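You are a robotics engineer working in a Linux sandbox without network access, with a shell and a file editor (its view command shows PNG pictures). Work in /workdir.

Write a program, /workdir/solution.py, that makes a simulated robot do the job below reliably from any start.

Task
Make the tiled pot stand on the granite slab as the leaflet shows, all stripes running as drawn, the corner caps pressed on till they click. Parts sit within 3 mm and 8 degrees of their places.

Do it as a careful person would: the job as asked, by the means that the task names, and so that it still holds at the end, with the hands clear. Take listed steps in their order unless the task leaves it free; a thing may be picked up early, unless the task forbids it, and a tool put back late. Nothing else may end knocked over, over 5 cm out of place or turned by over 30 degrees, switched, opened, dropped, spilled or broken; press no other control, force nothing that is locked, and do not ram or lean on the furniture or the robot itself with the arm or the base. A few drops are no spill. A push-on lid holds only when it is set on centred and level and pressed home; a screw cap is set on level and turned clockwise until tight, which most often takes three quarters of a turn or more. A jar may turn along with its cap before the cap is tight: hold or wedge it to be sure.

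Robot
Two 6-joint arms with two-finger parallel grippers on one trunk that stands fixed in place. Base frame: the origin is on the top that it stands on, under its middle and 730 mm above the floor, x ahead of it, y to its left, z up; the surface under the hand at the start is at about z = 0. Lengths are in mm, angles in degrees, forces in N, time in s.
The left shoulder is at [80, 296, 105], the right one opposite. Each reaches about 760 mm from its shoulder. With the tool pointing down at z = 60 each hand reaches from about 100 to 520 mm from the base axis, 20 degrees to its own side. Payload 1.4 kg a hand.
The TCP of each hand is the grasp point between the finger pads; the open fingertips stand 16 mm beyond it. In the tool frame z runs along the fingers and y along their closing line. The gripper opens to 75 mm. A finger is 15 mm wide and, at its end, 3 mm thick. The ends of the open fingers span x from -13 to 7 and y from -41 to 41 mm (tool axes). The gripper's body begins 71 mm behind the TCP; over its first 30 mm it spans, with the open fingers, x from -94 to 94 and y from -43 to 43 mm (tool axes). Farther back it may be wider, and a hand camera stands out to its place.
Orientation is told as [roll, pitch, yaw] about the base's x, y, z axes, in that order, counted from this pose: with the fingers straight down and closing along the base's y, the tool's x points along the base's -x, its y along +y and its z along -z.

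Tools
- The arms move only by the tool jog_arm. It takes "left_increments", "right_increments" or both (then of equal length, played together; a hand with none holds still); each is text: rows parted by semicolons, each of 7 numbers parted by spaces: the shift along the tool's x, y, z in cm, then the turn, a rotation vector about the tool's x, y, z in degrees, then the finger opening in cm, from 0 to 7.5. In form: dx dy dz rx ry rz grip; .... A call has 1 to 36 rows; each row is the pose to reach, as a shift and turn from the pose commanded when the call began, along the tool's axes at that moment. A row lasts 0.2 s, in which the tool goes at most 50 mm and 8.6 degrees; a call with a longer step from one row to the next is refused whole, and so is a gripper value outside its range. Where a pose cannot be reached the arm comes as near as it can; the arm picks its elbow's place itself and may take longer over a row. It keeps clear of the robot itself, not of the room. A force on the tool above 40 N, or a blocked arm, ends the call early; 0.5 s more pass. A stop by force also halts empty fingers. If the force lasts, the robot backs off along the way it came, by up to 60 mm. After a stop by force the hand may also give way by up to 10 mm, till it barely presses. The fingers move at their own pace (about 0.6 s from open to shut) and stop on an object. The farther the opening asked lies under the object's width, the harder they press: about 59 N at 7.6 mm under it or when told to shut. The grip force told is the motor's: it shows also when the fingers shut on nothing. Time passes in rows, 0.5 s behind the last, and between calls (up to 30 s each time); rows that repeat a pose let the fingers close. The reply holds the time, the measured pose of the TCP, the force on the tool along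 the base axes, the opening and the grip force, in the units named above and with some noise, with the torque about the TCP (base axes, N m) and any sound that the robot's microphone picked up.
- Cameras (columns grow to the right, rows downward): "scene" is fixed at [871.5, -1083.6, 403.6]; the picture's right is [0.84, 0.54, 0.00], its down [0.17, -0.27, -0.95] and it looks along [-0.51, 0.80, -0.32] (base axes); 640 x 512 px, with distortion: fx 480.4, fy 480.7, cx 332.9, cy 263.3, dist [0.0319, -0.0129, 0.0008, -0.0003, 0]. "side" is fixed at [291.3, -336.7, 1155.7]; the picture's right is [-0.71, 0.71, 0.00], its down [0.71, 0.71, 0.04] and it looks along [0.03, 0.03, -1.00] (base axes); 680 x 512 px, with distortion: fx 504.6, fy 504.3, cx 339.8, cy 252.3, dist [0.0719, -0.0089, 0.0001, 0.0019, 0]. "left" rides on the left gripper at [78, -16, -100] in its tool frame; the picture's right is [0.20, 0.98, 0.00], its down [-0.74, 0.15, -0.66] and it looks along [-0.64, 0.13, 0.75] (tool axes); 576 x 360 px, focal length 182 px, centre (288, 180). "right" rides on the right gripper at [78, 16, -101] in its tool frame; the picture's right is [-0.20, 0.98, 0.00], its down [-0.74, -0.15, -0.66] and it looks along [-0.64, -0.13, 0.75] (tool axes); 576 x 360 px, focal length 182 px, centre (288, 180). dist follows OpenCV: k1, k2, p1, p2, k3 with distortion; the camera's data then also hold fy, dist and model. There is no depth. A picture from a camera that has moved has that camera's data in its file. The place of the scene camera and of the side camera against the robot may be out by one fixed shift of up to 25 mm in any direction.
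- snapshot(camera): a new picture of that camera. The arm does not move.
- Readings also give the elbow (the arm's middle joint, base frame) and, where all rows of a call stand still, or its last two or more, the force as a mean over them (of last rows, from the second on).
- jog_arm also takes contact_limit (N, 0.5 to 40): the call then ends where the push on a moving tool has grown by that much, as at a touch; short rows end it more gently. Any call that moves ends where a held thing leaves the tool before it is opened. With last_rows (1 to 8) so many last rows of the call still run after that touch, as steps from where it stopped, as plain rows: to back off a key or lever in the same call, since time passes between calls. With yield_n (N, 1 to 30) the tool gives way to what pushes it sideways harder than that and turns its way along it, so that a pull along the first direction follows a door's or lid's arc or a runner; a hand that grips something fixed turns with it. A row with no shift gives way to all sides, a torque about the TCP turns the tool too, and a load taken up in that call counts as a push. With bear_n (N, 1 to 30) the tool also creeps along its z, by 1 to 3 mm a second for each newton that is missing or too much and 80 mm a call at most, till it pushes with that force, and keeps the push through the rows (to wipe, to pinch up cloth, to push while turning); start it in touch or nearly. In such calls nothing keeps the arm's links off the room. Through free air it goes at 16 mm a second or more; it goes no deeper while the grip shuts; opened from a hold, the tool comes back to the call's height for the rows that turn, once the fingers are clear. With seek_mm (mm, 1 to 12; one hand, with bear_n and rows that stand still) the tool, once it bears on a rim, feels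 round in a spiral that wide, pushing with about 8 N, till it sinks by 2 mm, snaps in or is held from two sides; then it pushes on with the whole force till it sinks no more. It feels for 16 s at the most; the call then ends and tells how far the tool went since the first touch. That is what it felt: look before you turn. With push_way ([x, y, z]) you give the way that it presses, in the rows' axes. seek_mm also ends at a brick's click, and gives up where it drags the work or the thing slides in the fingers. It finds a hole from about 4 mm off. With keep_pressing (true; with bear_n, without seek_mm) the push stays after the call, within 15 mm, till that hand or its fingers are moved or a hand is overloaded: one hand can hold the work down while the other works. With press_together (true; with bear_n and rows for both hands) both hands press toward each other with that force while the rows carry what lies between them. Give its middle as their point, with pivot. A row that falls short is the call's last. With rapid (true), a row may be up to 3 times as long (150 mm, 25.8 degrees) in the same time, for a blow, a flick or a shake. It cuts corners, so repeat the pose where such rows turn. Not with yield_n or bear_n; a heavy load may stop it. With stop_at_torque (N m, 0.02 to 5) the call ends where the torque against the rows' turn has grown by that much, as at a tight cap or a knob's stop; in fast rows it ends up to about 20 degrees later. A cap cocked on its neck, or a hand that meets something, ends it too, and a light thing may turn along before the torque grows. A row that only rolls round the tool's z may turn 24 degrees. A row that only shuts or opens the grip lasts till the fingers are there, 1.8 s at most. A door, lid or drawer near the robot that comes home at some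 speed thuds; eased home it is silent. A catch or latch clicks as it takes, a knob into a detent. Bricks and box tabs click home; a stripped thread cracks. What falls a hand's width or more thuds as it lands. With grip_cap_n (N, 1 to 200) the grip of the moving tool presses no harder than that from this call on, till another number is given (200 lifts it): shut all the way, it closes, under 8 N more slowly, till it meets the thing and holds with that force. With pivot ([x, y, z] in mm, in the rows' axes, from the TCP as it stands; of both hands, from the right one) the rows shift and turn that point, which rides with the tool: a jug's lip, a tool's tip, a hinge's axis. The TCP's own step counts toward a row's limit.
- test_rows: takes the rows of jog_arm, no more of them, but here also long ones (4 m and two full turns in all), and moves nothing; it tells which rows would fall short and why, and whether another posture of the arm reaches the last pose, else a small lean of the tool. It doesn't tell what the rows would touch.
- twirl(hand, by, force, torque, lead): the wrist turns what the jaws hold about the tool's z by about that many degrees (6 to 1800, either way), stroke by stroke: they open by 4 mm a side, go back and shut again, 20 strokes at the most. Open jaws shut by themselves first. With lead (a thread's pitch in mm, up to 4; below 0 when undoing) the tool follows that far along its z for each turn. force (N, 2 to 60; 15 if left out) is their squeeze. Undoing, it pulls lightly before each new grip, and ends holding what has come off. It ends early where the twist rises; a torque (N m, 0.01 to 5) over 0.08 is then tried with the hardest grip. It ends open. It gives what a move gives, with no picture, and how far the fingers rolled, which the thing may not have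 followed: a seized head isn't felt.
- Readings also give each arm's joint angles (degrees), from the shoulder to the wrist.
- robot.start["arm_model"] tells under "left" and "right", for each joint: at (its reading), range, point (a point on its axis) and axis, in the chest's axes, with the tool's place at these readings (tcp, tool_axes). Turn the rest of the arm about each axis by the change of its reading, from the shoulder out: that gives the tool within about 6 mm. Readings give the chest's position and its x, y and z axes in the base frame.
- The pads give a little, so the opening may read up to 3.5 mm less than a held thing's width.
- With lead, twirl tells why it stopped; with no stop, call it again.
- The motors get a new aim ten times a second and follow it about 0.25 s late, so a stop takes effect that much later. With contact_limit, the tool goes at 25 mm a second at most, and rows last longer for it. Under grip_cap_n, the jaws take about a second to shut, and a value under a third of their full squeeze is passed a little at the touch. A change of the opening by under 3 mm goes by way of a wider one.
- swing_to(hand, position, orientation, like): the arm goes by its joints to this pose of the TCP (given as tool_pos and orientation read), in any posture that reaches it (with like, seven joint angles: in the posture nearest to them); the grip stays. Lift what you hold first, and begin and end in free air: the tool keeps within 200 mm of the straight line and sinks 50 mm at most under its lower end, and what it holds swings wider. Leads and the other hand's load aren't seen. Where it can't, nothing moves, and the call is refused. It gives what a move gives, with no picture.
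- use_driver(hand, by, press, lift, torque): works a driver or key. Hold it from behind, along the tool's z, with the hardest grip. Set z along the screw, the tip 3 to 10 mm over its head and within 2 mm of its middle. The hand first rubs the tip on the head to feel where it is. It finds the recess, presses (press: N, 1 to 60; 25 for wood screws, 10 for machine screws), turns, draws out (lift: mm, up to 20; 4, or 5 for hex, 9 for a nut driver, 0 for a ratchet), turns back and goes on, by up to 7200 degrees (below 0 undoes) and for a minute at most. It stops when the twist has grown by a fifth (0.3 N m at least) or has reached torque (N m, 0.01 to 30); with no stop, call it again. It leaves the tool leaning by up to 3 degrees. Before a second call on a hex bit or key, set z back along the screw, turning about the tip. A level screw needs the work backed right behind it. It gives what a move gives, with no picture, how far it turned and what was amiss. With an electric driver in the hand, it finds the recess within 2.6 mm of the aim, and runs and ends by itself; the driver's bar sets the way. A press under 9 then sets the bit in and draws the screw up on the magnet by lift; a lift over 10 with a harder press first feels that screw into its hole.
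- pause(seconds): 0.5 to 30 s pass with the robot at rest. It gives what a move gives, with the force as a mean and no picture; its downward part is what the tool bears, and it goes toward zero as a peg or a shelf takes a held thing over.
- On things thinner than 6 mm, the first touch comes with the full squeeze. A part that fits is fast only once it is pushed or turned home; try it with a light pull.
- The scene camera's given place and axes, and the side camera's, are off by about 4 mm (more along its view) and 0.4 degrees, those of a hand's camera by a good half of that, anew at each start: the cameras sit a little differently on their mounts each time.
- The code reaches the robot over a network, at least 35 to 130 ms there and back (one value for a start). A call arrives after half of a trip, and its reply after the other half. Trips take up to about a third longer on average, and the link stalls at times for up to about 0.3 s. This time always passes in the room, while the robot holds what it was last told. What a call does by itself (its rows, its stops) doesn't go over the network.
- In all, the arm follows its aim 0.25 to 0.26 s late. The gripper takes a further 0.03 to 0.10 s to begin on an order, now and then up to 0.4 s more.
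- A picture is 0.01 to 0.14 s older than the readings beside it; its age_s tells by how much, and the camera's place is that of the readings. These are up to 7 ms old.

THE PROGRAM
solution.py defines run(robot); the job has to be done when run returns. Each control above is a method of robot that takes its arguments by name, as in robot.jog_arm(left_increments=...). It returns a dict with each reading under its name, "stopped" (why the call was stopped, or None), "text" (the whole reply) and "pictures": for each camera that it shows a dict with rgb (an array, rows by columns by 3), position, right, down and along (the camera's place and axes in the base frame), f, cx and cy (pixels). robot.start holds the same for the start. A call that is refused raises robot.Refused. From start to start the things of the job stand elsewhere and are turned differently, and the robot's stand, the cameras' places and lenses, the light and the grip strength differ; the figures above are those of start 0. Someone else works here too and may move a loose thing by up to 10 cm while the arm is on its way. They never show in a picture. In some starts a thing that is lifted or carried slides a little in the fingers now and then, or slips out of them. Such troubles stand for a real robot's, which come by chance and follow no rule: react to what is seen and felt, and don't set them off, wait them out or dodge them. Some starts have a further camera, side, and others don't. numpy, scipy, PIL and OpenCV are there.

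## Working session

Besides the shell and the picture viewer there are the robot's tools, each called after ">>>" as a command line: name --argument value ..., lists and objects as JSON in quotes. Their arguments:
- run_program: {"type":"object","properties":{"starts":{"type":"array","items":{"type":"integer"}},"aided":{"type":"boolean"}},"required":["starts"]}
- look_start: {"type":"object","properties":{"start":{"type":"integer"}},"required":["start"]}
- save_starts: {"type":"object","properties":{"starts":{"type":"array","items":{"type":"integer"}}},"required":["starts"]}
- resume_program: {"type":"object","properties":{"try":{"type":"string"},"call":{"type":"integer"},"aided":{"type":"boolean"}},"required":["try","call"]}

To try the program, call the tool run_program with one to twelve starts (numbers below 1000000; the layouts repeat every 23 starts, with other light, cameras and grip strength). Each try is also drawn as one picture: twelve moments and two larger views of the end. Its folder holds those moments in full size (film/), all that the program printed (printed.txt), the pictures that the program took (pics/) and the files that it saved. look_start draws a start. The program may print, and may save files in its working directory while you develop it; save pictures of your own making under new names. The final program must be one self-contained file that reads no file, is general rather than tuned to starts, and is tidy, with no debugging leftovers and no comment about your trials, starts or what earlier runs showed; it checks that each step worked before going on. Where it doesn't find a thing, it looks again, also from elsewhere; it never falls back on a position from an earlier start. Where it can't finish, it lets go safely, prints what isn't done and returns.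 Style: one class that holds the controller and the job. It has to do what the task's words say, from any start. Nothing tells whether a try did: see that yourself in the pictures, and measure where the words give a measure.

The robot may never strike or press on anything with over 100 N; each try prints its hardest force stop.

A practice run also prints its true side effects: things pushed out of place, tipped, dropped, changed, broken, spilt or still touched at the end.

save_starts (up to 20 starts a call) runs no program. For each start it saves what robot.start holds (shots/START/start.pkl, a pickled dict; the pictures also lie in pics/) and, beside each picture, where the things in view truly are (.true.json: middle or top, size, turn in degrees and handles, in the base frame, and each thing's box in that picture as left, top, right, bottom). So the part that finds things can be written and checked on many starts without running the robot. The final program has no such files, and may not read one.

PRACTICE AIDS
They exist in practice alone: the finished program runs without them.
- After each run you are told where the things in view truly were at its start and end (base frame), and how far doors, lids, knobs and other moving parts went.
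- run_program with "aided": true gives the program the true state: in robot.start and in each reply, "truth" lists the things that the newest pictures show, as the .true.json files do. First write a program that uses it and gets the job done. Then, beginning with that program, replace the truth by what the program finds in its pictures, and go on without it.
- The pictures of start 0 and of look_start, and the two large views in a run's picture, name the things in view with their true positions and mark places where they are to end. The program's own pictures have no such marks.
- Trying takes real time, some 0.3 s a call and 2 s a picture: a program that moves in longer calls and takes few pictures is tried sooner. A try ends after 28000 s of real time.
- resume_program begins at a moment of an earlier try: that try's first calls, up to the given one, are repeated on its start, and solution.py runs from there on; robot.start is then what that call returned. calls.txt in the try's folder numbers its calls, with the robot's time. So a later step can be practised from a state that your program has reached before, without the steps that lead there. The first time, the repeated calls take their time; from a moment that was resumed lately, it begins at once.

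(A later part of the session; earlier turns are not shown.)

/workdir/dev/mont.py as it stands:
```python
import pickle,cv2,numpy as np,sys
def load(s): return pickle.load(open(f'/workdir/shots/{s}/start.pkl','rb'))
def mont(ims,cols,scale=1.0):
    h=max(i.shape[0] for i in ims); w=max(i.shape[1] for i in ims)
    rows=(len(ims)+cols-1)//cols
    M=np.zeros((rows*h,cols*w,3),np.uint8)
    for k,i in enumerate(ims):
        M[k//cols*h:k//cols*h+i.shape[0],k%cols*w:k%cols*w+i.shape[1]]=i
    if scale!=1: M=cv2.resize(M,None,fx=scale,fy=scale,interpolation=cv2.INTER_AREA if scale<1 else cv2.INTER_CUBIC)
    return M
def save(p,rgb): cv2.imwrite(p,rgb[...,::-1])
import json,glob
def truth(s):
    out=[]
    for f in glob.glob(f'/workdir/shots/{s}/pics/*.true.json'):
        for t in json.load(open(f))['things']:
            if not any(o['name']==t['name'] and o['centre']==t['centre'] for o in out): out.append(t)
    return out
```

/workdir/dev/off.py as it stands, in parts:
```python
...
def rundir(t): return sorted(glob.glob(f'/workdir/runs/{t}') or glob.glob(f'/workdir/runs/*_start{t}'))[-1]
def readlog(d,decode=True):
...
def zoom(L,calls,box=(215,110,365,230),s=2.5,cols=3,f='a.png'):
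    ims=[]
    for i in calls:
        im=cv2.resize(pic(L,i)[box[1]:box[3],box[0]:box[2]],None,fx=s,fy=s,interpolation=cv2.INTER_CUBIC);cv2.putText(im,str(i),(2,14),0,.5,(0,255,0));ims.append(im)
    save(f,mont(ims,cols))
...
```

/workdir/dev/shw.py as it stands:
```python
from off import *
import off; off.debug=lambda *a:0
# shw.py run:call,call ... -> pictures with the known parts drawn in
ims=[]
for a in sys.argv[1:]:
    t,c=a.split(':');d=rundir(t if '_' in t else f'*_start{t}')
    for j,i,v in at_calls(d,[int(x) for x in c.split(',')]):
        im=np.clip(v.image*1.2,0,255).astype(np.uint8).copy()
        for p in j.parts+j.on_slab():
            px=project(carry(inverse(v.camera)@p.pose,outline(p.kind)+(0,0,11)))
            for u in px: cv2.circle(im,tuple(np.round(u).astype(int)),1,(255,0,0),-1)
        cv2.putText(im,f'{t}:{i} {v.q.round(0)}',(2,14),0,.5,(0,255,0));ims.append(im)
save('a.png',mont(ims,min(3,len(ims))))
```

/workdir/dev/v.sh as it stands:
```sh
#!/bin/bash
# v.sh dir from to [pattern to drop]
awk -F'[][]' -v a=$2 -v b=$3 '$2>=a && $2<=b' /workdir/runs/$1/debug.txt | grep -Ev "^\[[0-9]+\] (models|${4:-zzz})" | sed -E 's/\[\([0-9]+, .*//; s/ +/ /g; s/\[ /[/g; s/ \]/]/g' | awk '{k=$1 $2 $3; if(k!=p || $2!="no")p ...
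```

View /workdir/dev/a.png

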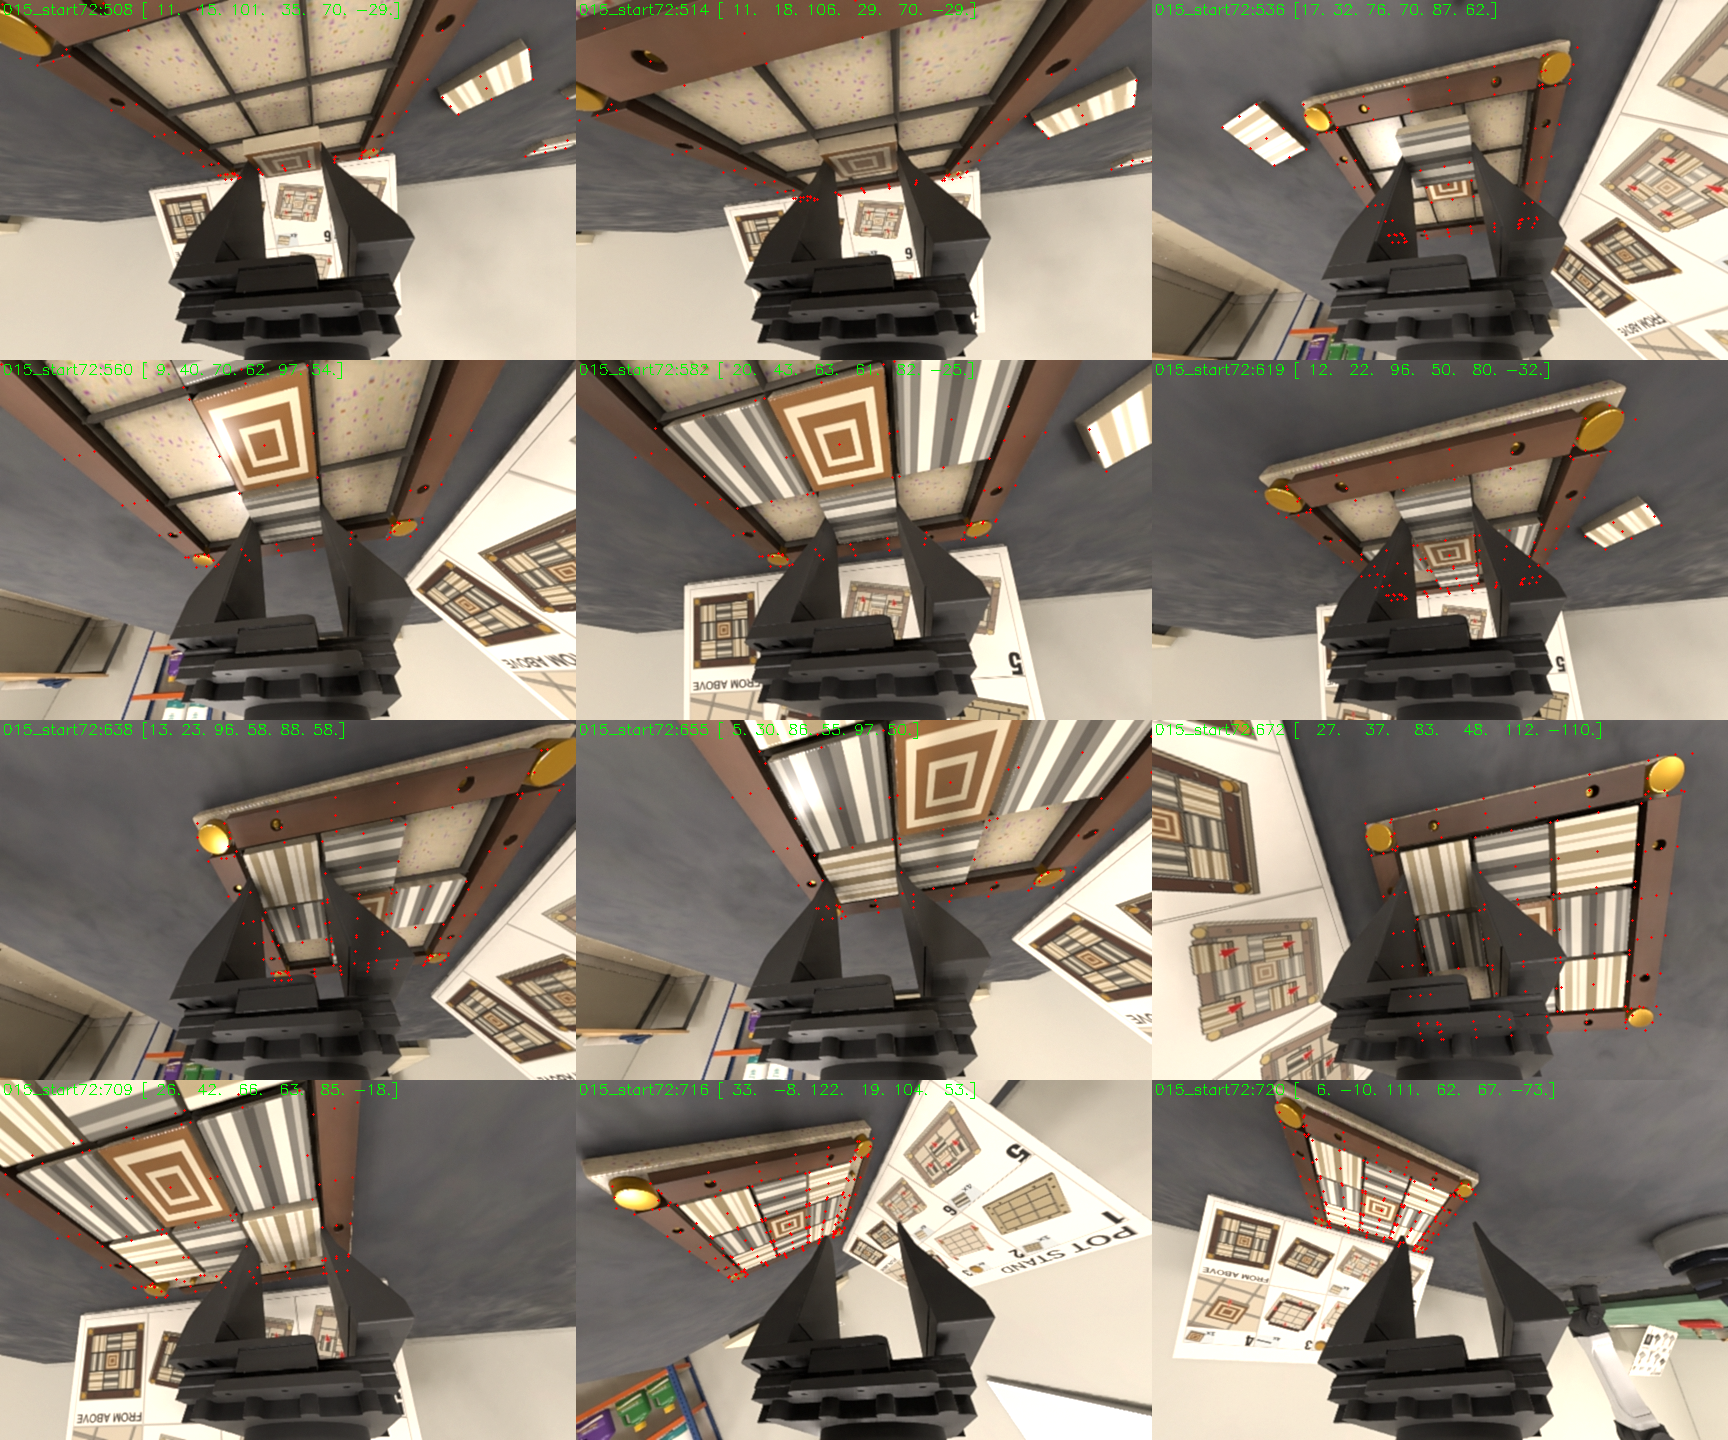

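```bash
cd /workdir/dev; ./v.sh 015_start72 666 712 'zzz'; python3 - <<'E'
from off import *
d=rundir('015_start72');L=readlog(d)
for i in range(670,680):
    n,k,r=L[i]
    if n!='snapshot': print(i,n,{a:(b[:200] if isinstance(b,str) else b) for a,b in k.items()},r['right_tool_pos'],r['right_ft_force'],r['right_gripper_width'],r.get('heard'))
zoom(L,[i for i in range(670,712) if L[i][0]=='snapshot'],(0,0,576,360),1,3)
E
```

```text
[668] held [0.52 -0.11 0.28 -0.06 -0.94 -0.01] 0.98 [0.74 -0.12 0.47 -0. -2.12 -0.1] 0.98 0.83
[668] slab [-0.62 -1.75 -0.68 -0.26 0.43 -0.25] 767 0.91 
[668] MISS cream 0 [6.64 -2.05 37.38 -0.93 -2.04 0.23] [0.3 0.1 -0.9]
[669] descend [0.18 -0.01 0.2 0.52 0.26 0.07] [0.04 0.5 0.28 0.47 0.6 0.13] [0.1 -0.2 -0.8]
[670] held [0.69 -0.13 0.21 -0.12 -1.22 -0.12] 0.97 [0.99 -0.15 0.41 -0.13 -2.73 -0.25] 0.97 0.83
[670] slab [1.26 2.23 -0.4 0.16 0.07 0.21] 748 0.92 
[670] MISS cream 1 [-2.2 2.57 10.1 0.35 -0.58 -0.26] [0.1 -0.2 -0.8]
[671] descend [-0.1 0.45 -0.43 -0.49 -0.54 -0.02] [0.15 0.5 0.4 0.78 0.76 0.17] [-0.1 0.2 3.]
[672] held [0.75 -0.12 0.16 -0.14 -1.11 -0.07] 0.99 [1.03 -0.14 0.36 -0.15 -2.53 -0.21] 0.99 0.83
[672] slab [0.05 0.14 0.04 0.04 -0.05 0.02] 778 0.92 
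[672] MISS cream 2 [-0.51 -0.52 2.7 -0.15 0.76 -0.19] [-0.1 0.2 3.]
[673] opened 49.10
[675] slab [-0.81 -1.73 0.12 0.08 0.42 -0.37] 796 0.90 
[675] JUDGE cream [0.12 -0.43 1.43 1.19 -0.85 0.19] 1.00 0.94 True
[675] choose cream left [181.56 249.51] tilt 0.00 52.13
[679] part cream [-1.79 -2.51 -1.12 -0.06 0.1 0.32] z -2.30 1.00 0.97
[680] descend [0.3 -0.76 -0.16 -0.61 0.05 0.26] [0.45 0.04 1.23 0.67 0.18 0.7] [0. 1.1 -0.4]
[681] part cream [0.38 0.11 0.32 0.01 -0.23 -0.16] z -1.98 1.00 0.94
[681] pick miss [0.36 0.18 -2.82] [0. 1.1 -0.4]
[682] descend [-0.08 -0.22 -0.04 -0.2 -0.09 0.12] [0.63 -0.3 1.14 0.3 0.21 0.86] [0.1 0.4 0.3]
[683] part cream [0.29 -0.02 -0.22 0.02 0.04 -0.] z -2.19 1.00 0.95
[683] pick miss [0.07 -0.3 0.1] [0.1 0.4 0.3]
[684] closed 47.00
[685] spot [180. 60.]
[687] held [0.11 -0.02 -0.04 0.25 -0.19 -0.3] 0.98 [0.16 0.01 -0.09 0.46 -0.22 -0.28] 0.98 0.73
[688] descend [0.56 0.45 -0.87 -0.02 0.01 0.51] [0.58 -0.3 1.11 0.18 0.16 0.93] [0. 0.1 5.2]
[689] opened 56.30
[690] choose cream right [180.98 65.25] tilt 12.00 4.83
[694] part cream [-2.1 -3.87 1.84 -0.09 0.49 0.11] z 1.84 1.00 0.97
[695] descend [-0.04 0.24 0.12 -0.26 -0.31 -0.21] [0.15 0.5 0.4 0.78 0.76 0.17] [-0.9 0.3 -0.1]
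[696] part cream [-0.36 0.42 -0.3 0.05 0.25 -0.] z 1.54 0.98 0.95
[696] pick miss [0.64 2.39 1.83] [-0.9 0.3 -0.1]
[697] descend [0.12 0.22 -0.17 -0.23 0.27 0.16] [0.13 0.64 0.47 0.63 0.57 0.04] [0.5 -0.5 0.6]
[698] part cream [-0.03 0.19 0.06 -0.02 0.02 -0.01] z 1.60 1.00 0.95
[698] pick miss [-0.32 0.13 -0.51] [0.5 -0.5 0.6]
[699] closed 47.00
[703] held [0.43 -0.1 -0.08 0.07 -1.76 -0.28] 0.85 [0.51 -0.16 -0.38 -0.61 -5.1 -0.45] 0.86 0.85
[703] slab [-0.81 -0.08 -1.02 0.09 0.01 0.2] 762 0.81 
[703] MISS cream 0 [-1.05 -3.89 32.9 0.58 1.91 -0.05] [-1.2 -0.5 -1.2]
[705] descend [0.07 -0.23 -0.01 0. -0.27 0.02] [0.2 0.77 0.37 0.49 0.74 0.14] [0.3 -0.1 1.2]
[706] held [0.56 -0.03 -0.77 -0.16 -4.52 -0.56] 0.89 [0.47 -0.1 -0.39 -0.41 -5.58 -0.71] 0.86 0.84
[706] slab [1.54 1.79 -0.08 -0.23 0.1 0.17] 789 0.84 
[706] MISS cream 1 [1.26 2.7 9.07 -0.31 2.44 -0.04] [0.3 -0.1 1.2]
[708] descend [-0.07 0.12 0.67 0.74 -0.07 0.04] [0.24 0.64 0.37 0.49 0.57 0.15] [2.2 0.4 8.3]
[709] held [0.82 -0.15 0. 0.03 -0.04 -0.04] 0.97 [1.28 -0.11 -2.43 0.11 -12.82 -0.11] 0.67 0.89
[709] slab [0.19 0.11 -0.39 0.06 -0.03 0.03] 762 0.80 
[709] MISS cream 2 [1.39 -0.36 2.8 0.18 -4.6 -0.61] [2.2 0.4 8.3]
[711] opened 49.70
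671 jog_arm {'right_increments': '0.4887 -0.2058 -1.2090 0.8809 -0.5999 0.3205 4.0000;0.6009 -0.2133 -1.4584 0.8817 -0.5994 0.3208 4.0000;0.7131 -0.2208 -1.7078 0.8825 -0.5988 0.3210 4.0000;0.7140 -0.1896 -1.6304 0.9310 -0.8703 0.2309'} [533.4, -173.2, 39.0] [-0.1, 0.2, 3.0] 47.0 None
673 jog_arm {'right_increments': '0.3914 -0.1237 -0.9854 0.4528 -0.0723 0.1957 4.0000;0.3914 -0.1237 -0.9854 0.4528 -0.0723 0.1957 4.0000;0.3914 -0.1237 -0.9854 0.4528 -0.0723 0.1957 4.9500;0.3914 -0.1237 -0.9854 0.4528 -0.0723 0.1957'} [535.8, -171.2, 46.8] [-0.4, -0.2, 0.2] 49.1 None
674 jog_arm {'right_increments': '0.3876 -0.3122 -0.6740 1.0380 0.9016 0.3185 4.9500;0.8154 -0.5269 -1.4936 1.8074 1.1805 0.6519 4.9500;0.9191 -0.5368 -1.7211 1.8083 1.1810 0.6522 4.9500;1.0228 -0.5467 -1.9485 1.8091 1.1816 0.6524 4.9'} [535.5, -171.3, 61.1] [-0.5, -0.4, -1.8] 49.1 None
676 jog_arm {'right_increments': '0.2144 0.4056 -0.4441 0.5382 -0.1085 2.0711 4.9500;0.6723 1.3683 -1.4649 1.7904 -0.4102 6.8948 4.9500;1.2741 2.7224 -2.9489 3.5740 -0.9624 13.7806 4.9500;1.8066 4.0544 -4.4541 5.3485 -1.6607 20.6545 4'} [306.7, -247.3, 392.9] [0.3, 0.5, -2.5] 49.1 None
677 pause {'seconds': 1.0} [306.7, -247.3, 393.0] [0.8, 0.0, -0.8] 49.1 None
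678 jog_arm {'left_increments': '0.9335 -0.0395 0.4190 -0.1052 1.3125 -1.2195 6.8000;3.1574 -0.1358 1.3703 -0.4519 4.3991 -4.1015 6.8000;6.3565 -0.2858 2.6457 -1.2109 8.9067 -8.3430 6.8000;9.5919 -0.4514 3.8252 -2.3079 13.5295 -12.72'} [306.6, -247.3, 393.2] [0.4, 0.3, -0.8] 49.1 None
```

View /workdir/dev/a.png

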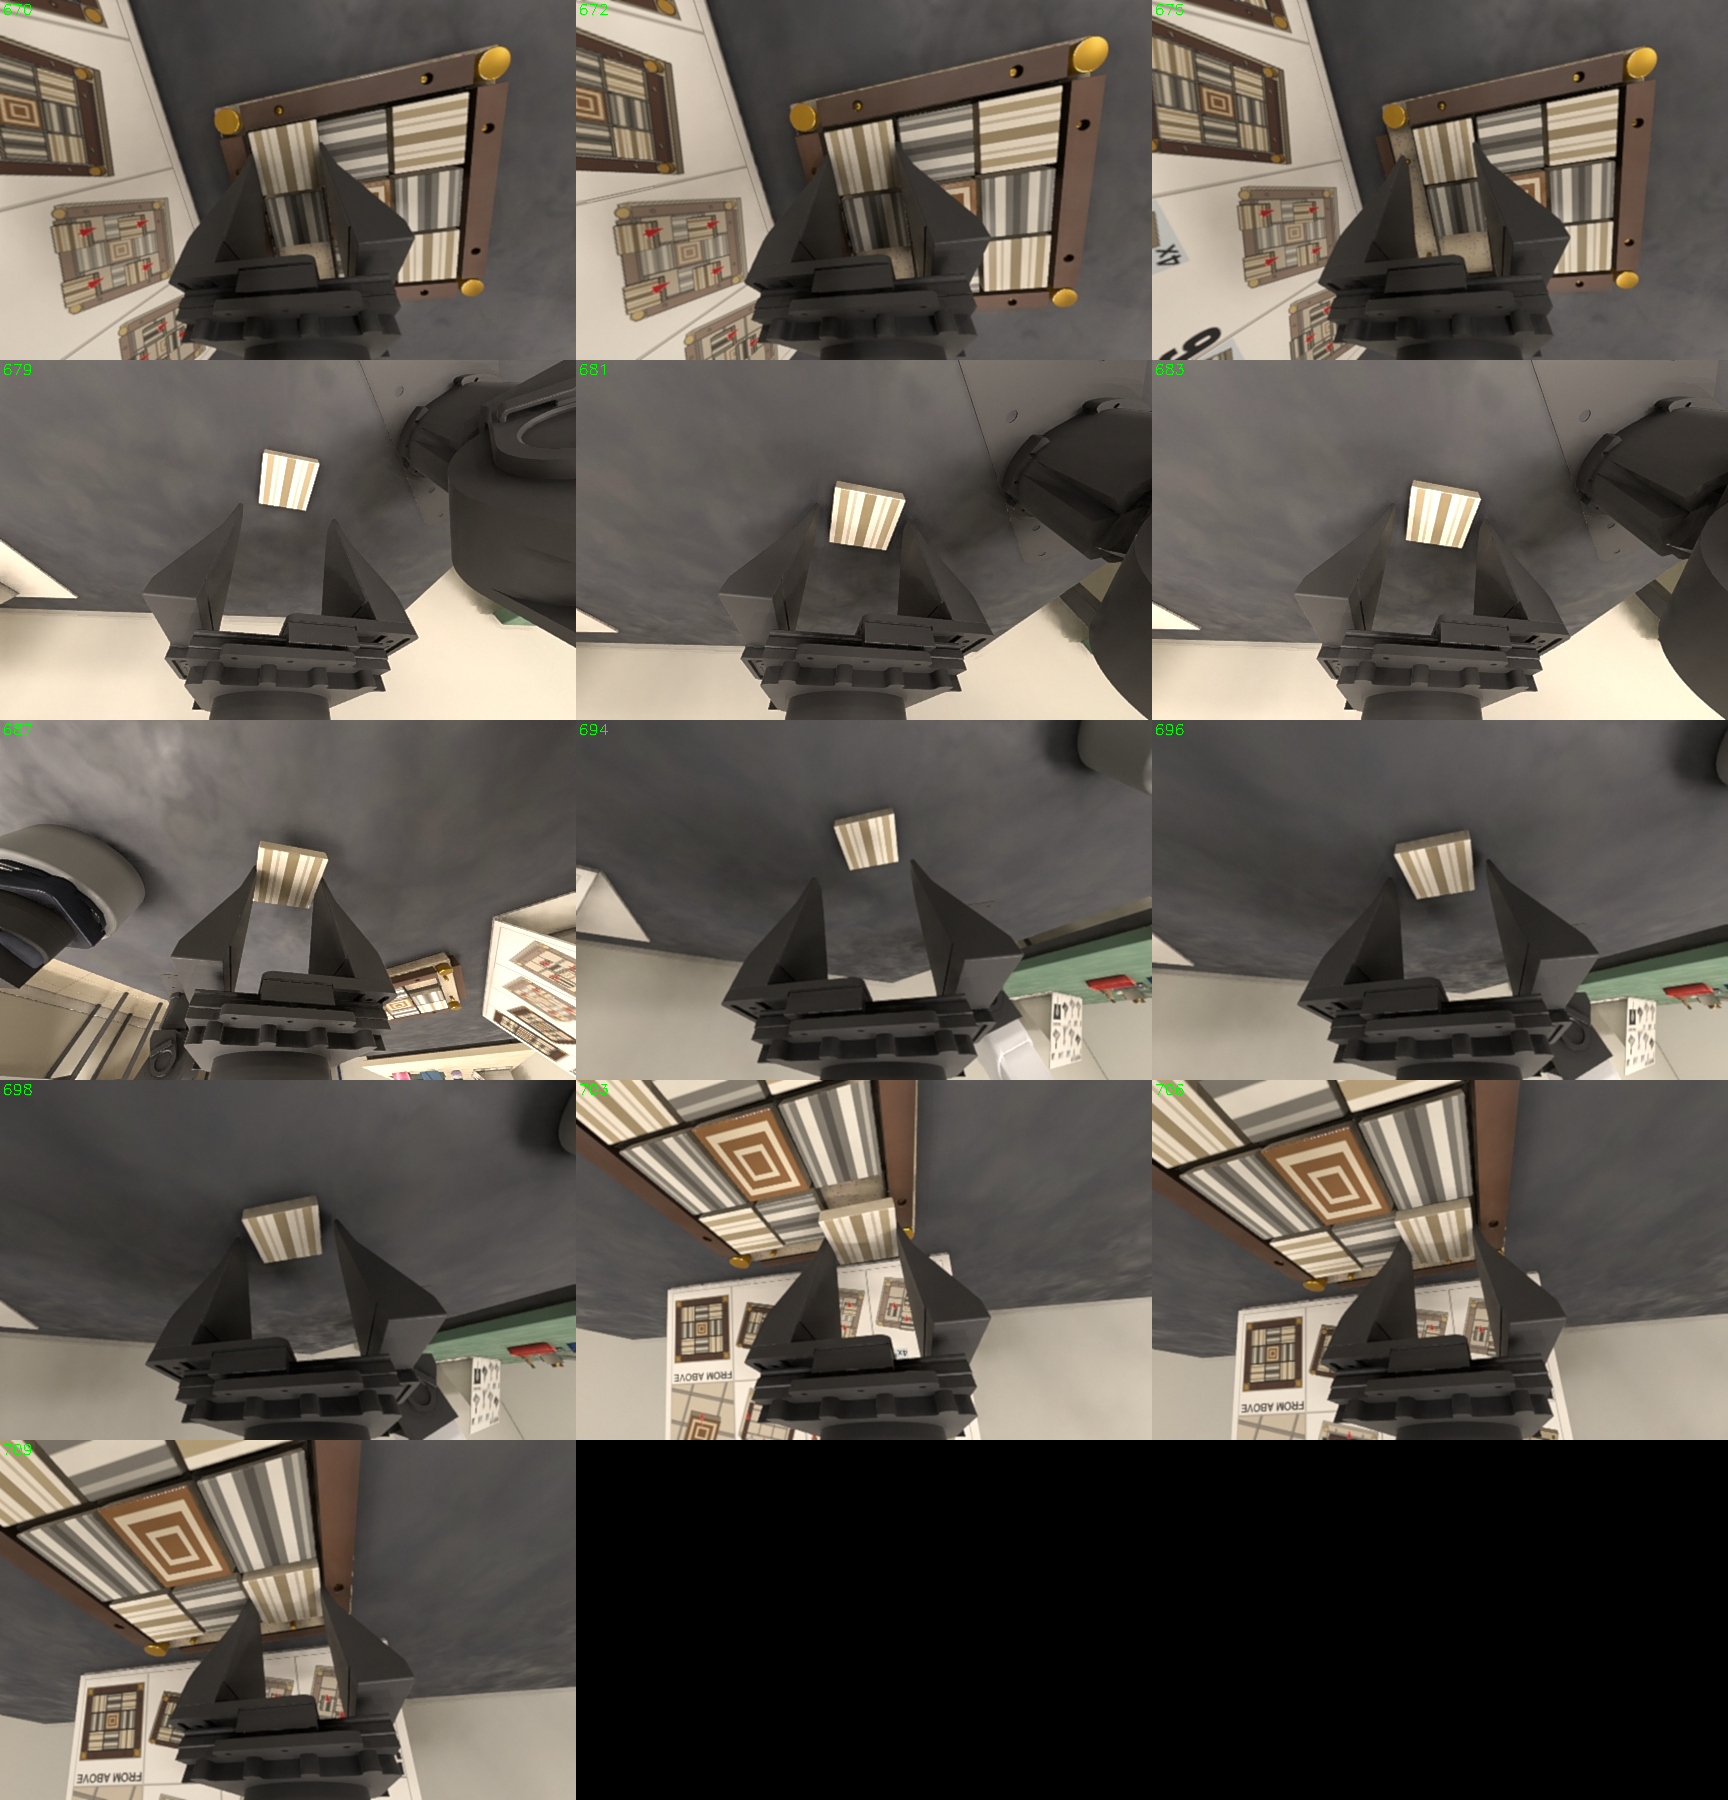

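```bash
cd /workdir/dev; ./v.sh 015_start78 155 250 'descend|held|opened|closed|slab \['; python3 shw.py 015_start78:160,163,166,169,172,176,182,187,191,199,202,205
```

```text
[155] part cap [0.41 -0.26 -0.58 0.08 -0.09 -0.] z -1.08 0.74 1.00
[155] pick miss [-0.34 0.24 0.51] [0.3 -0.9 0.4]
[160] MISS cap 0 [0.07 3.32 32.3 -0.89 0. -0.9] [0.9 1.1 -0.7]
[163] MISS cap 1 [0.01 -0.43 12.03 -0.01 -0.08 0.01] [0.7 0. 0.4]
[166] MISS cap 2 [0.56 1.36 5.01 -13.07 -7.07 0.08] [-0.2 1.2 3.6]
[169] slab sought (array([1.02, -4.9 , -0.08, 0.24, -0.24, -0.24]), np.int64(222), np.float64(0.6809815950920245), 
[169] MISS cap 3 [-0.82 -1.88 5.14 7.3 3.86 0.26] [-2.6 1.4 5.2]
[172] slab sought None
[172] MISS cap 4 [-0.86 0.23 3.59 2.36 1.72 0.24] [-1. 0.2 6.1]
[176] JUDGE cap [-5.5 5.2 -0.32 -0.23 -0.01 0.] 0.72 1.00 False
[176] judge free cap [-5.64 4.78 -1.42 -2.75 0.28 0.01] 0.76 1.00
[178] JUDGE cap [-4.74 4.65 0.28 -0.09 0.02 0.] 0.40 1.00 False
[178] judge free cap [-5.25 3.47 1.88 -4.46 8.42 0.05] 0.68 1.00
[180] JUDGE cap [-1.87 3.62 0.48 -0.06 0.11 0.] 0.40 1.00 False
[180] judge free cap [-0.91 3.39 2.7 -0.92 1.97 0.01] 0.40 1.00
[182] JUDGE cap [-4.05 3.79 0.14 -0.06 -0.01 0.] 0.60 0.99 False
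[182] judge free cap [-3.22 3.96 0.57 -2.93 -0.76 0.01] 0.58 1.00
[182] choose cap left [419.61 46.38] tilt 12.00 -92.82
[187] part cap [1.23 0.34 -0.1 8.62 0.83 -0.01] z 17.48 0.72 1.00
[189] part cap [0.37 0.5 -2.09 1.16 -3.21 -0.01] z 15.45 0.46 1.00
[189] pick miss [-2.94 1.13 3.34] [-0.2 0.6 3.]
[191] part cap [0.14 0.16 0.41 2.36 -1.62 -0.] z 15.88 0.48 1.00
[191] pick miss [3.14 -1.22 -1.57] [0.9 1.1 0.9]
[196] MISS cap 0 [-1.55 3.95 34.18 0.49 -0.24 -0.27] [-1.9 0.3 -0.4]
[199] MISS cap 1 [0.11 -1.96 9.2 0.05 -0.25 -0.] [-0.1 -0.9 1.]
[202] MISS cap 2 [0.12 4.87 2.02 0.98 0.46 0.05] [-0.8 1.3 1.8]
[205] MISS cap 3 [0.12 -1.5 6.9 0.56 -0.01 -0.11] [0.8 -0.1 7.4]
[208] MISS cap 4 [0.43 -1.04 7.94 0.9 0.41 0.15] [0.9 -0.6 7.1]
[209] stopped left stopped in row 3 (left hand): it sank and bears again, or is held from two sides; the commanded pose is now the measured one []
[210] MISS cap 5 [-0.63 3.66 0.8 2.03 0.76 0.15] [0.1 0. 1.1]
[216] MISS cap 6 [1.17 -2.82 8.07 0.59 0.19 -0.02] [0.7 -0.7 8.8]
[217] stopped left None []
[218] MISS cap 7 [0.1 -1.35 7.72 4.26 1.3 -0.4] [-1.1 1.7 5.3]
[227] MISS cap 0 [-1.4 3.02 34.84 0.47 0.3 0.09] [-1.6 1.4 -0.6]
[230] MISS cap 1 [0.22 -1.62 11.19 -0.37 -0.06 0.11] [0.7 0.5 -0.3]
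[233] MISS cap 2 [-1.01 4.76 -0.46 1.43 0.21 -0.12] [1.5 0.2 3.]
[236] MISS cap 3 [0.4 -1.88 6.91 0.74 0.13 -0.08] [2.5 -0.3 7.4]
[239] MISS cap 4 [-0.52 -1.16 7.94 0.42 -0.04 0.04] [1.5 -1.2 8.4]
[240] stopped left stopped in row 3 (left hand): it sank and bears again, or is held from two sides; the commanded pose is now the measured one []
[241] MISS cap 5 [-1.06 3.85 0.74 1.93 0.39 0.04] [1. 0.3 1.6]
[247] MISS cap 6 [-1.6 -2.54 7.91 0.54 0.13 0.03] [1.7 -0.9 8.2]
[248] stopped left None []
[249] MISS cap 7 [-1.18 -1.79 7.96 4.07 0.99 -0.03] [-1.7 0.7 6.2]
```

View /workdir/dev/a.png

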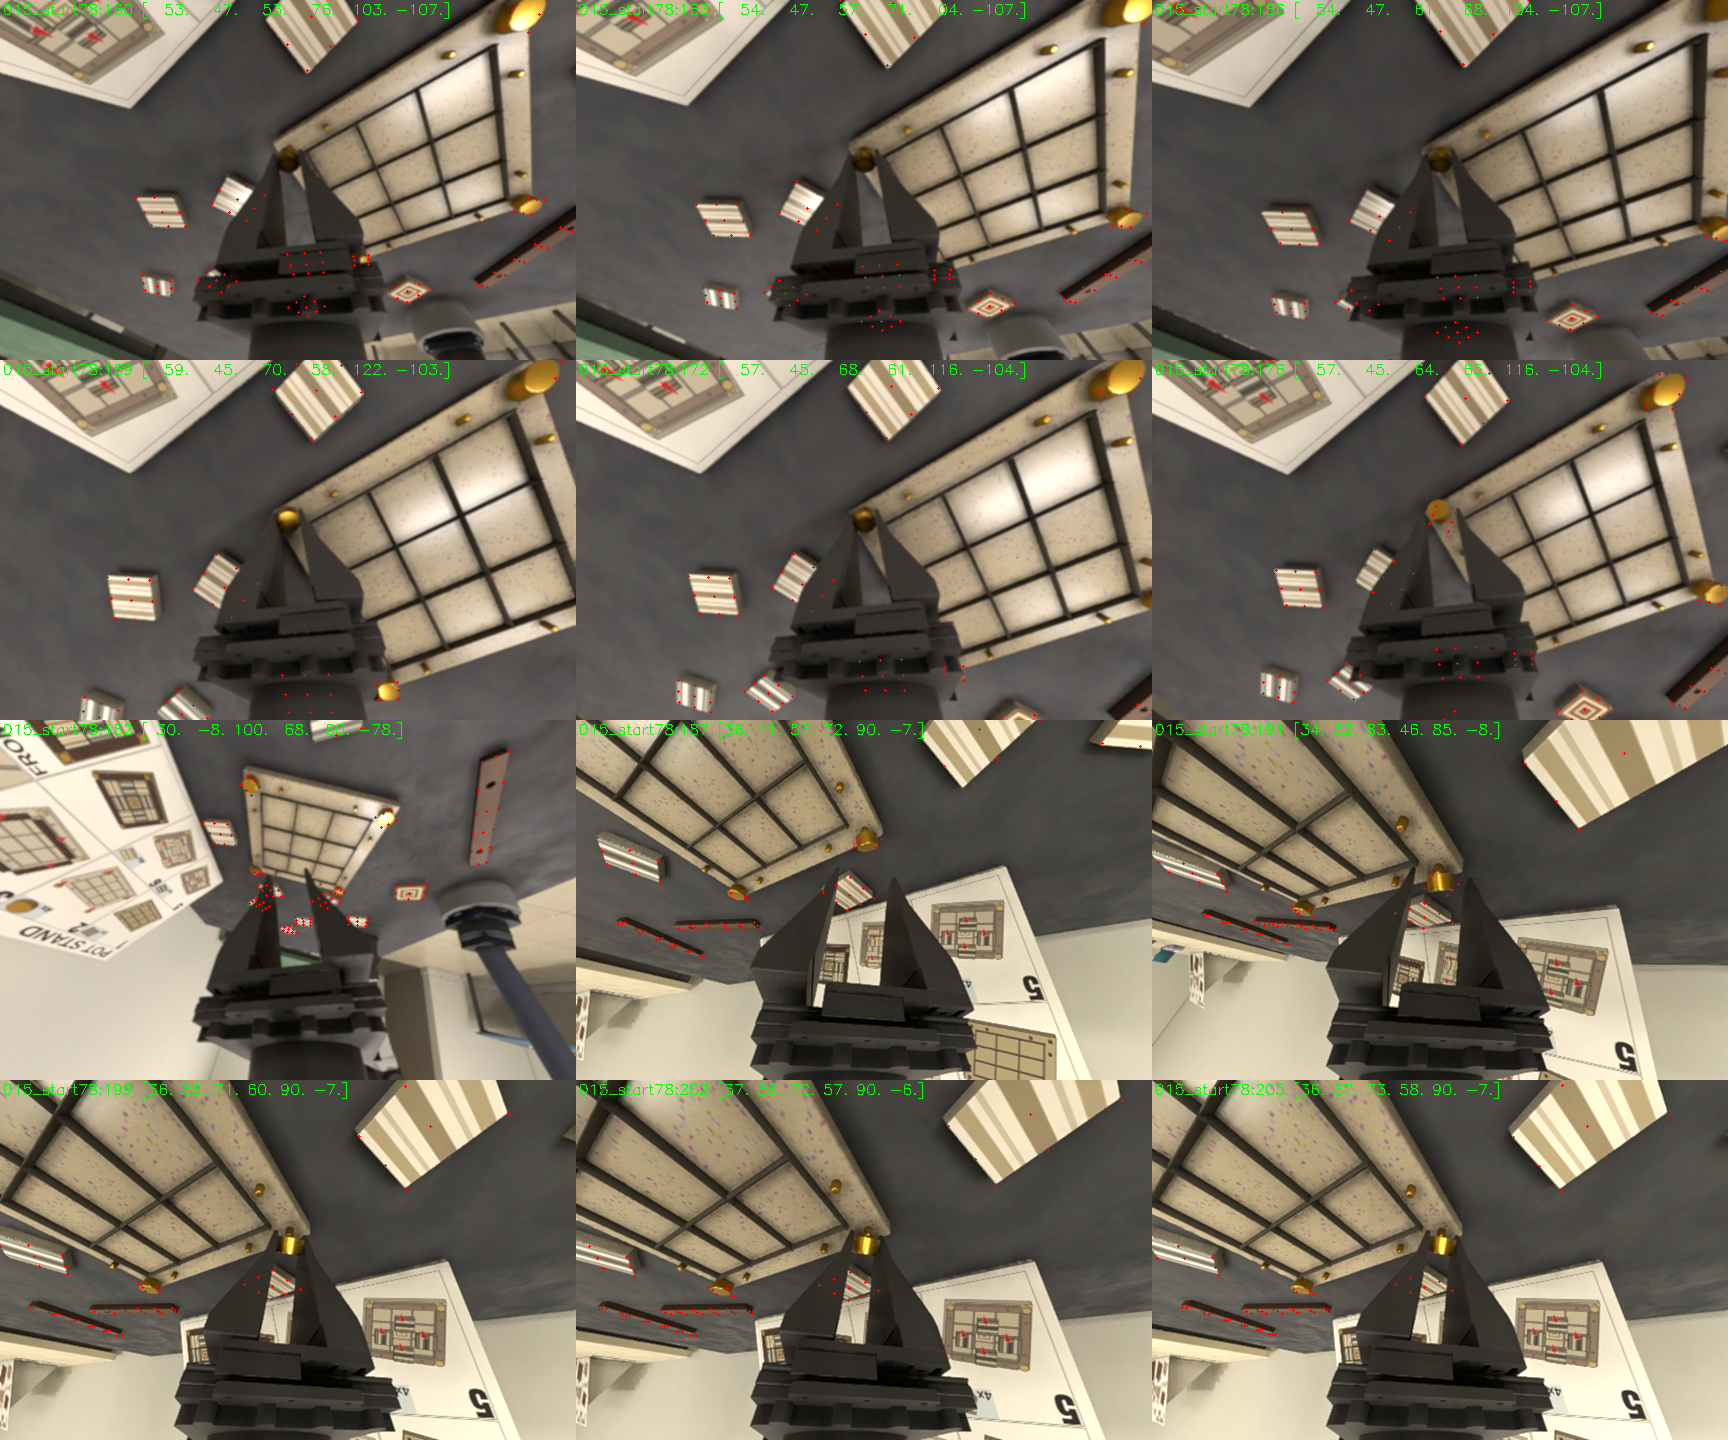

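```bash
cd /workdir/dev; python3 - <<'E'
from off import *
d=rundir('015_start78');L=readlog(d)
zoom(L,[155,160,163,166,169,172,176,187,189,191,196,199,202,205,210,218],(248,110,328,190),5,4)
E
grep -E "^\[(16[0-9]|17[0-9]|19[0-9]|20[0-9])\] held" ../runs/015_start78/debug.txt | sed -E 's/ +/ /g'
```

```text
[160] held [ 1.15 0.38 0.46 -0.03 -0.35 -0.04] 0.80 [ 6.95 1.16 -2.53 -0.06 -11.44 -0.06] 0.85 1.00
[163] held [ 0.68 0.25 0.76 -0.02 -0.38 -0.03] 0.90 [ 8.28 1.11 -2.77 -0.01 -16.12 -0.04] 0.95 1.00
[166] held [ 0.45 0.4 0.97 -0. -0.18 -0.02] 0.71 [ 8.1 1.38 -2.89 0.03 -15.49 -0.04] 0.95 1.00
[169] held [-1.96 -1.92 0.1 -0.05 -0.17 -0.09] 0.53 [-7.02 -2.15 6.33 0.03 5.41 0.03] 1.00 1.00
[172] held [-0.59 -0.3 0.49 0.02 -0.19 0.05] 0.75 [-3.95 -0.49 5.72 0.04 0.5 0.05] 1.00 1.00
[196] held [-3.04 -0.09 -0.08 -0.04 0.49 0.02] 0.52 [-3.47 -0.47 0.47 -0.06 2.88 0.01] 0.35 0.98
[199] held [-3.36 0.55 -0.16 -0.01 -0.06 0.03] 0.62 [-6.54 -3.02 4.85 0.08 -0.97 -0.11] 0.50 0.98
[202] held [-2.99 0.09 -0.35 -0.04 0.22 0.03] 0.67 [-2.94 0.08 -0.49 -0.09 0.69 0.03] 0.67 1.00
[205] held [-3.11 0.33 -0.26 -0.04 0.32 0.04] 0.52 [-6.16 -1.71 4.04 0.04 -5.15 -0.07] 0.38 0.98
[208] held [-3.23 0.29 -0.22 -0.03 -0.02 0.04] 0.60 [-3.84 0.28 0.68 -0.08 -0.65 0.04] 0.65 0.98
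```

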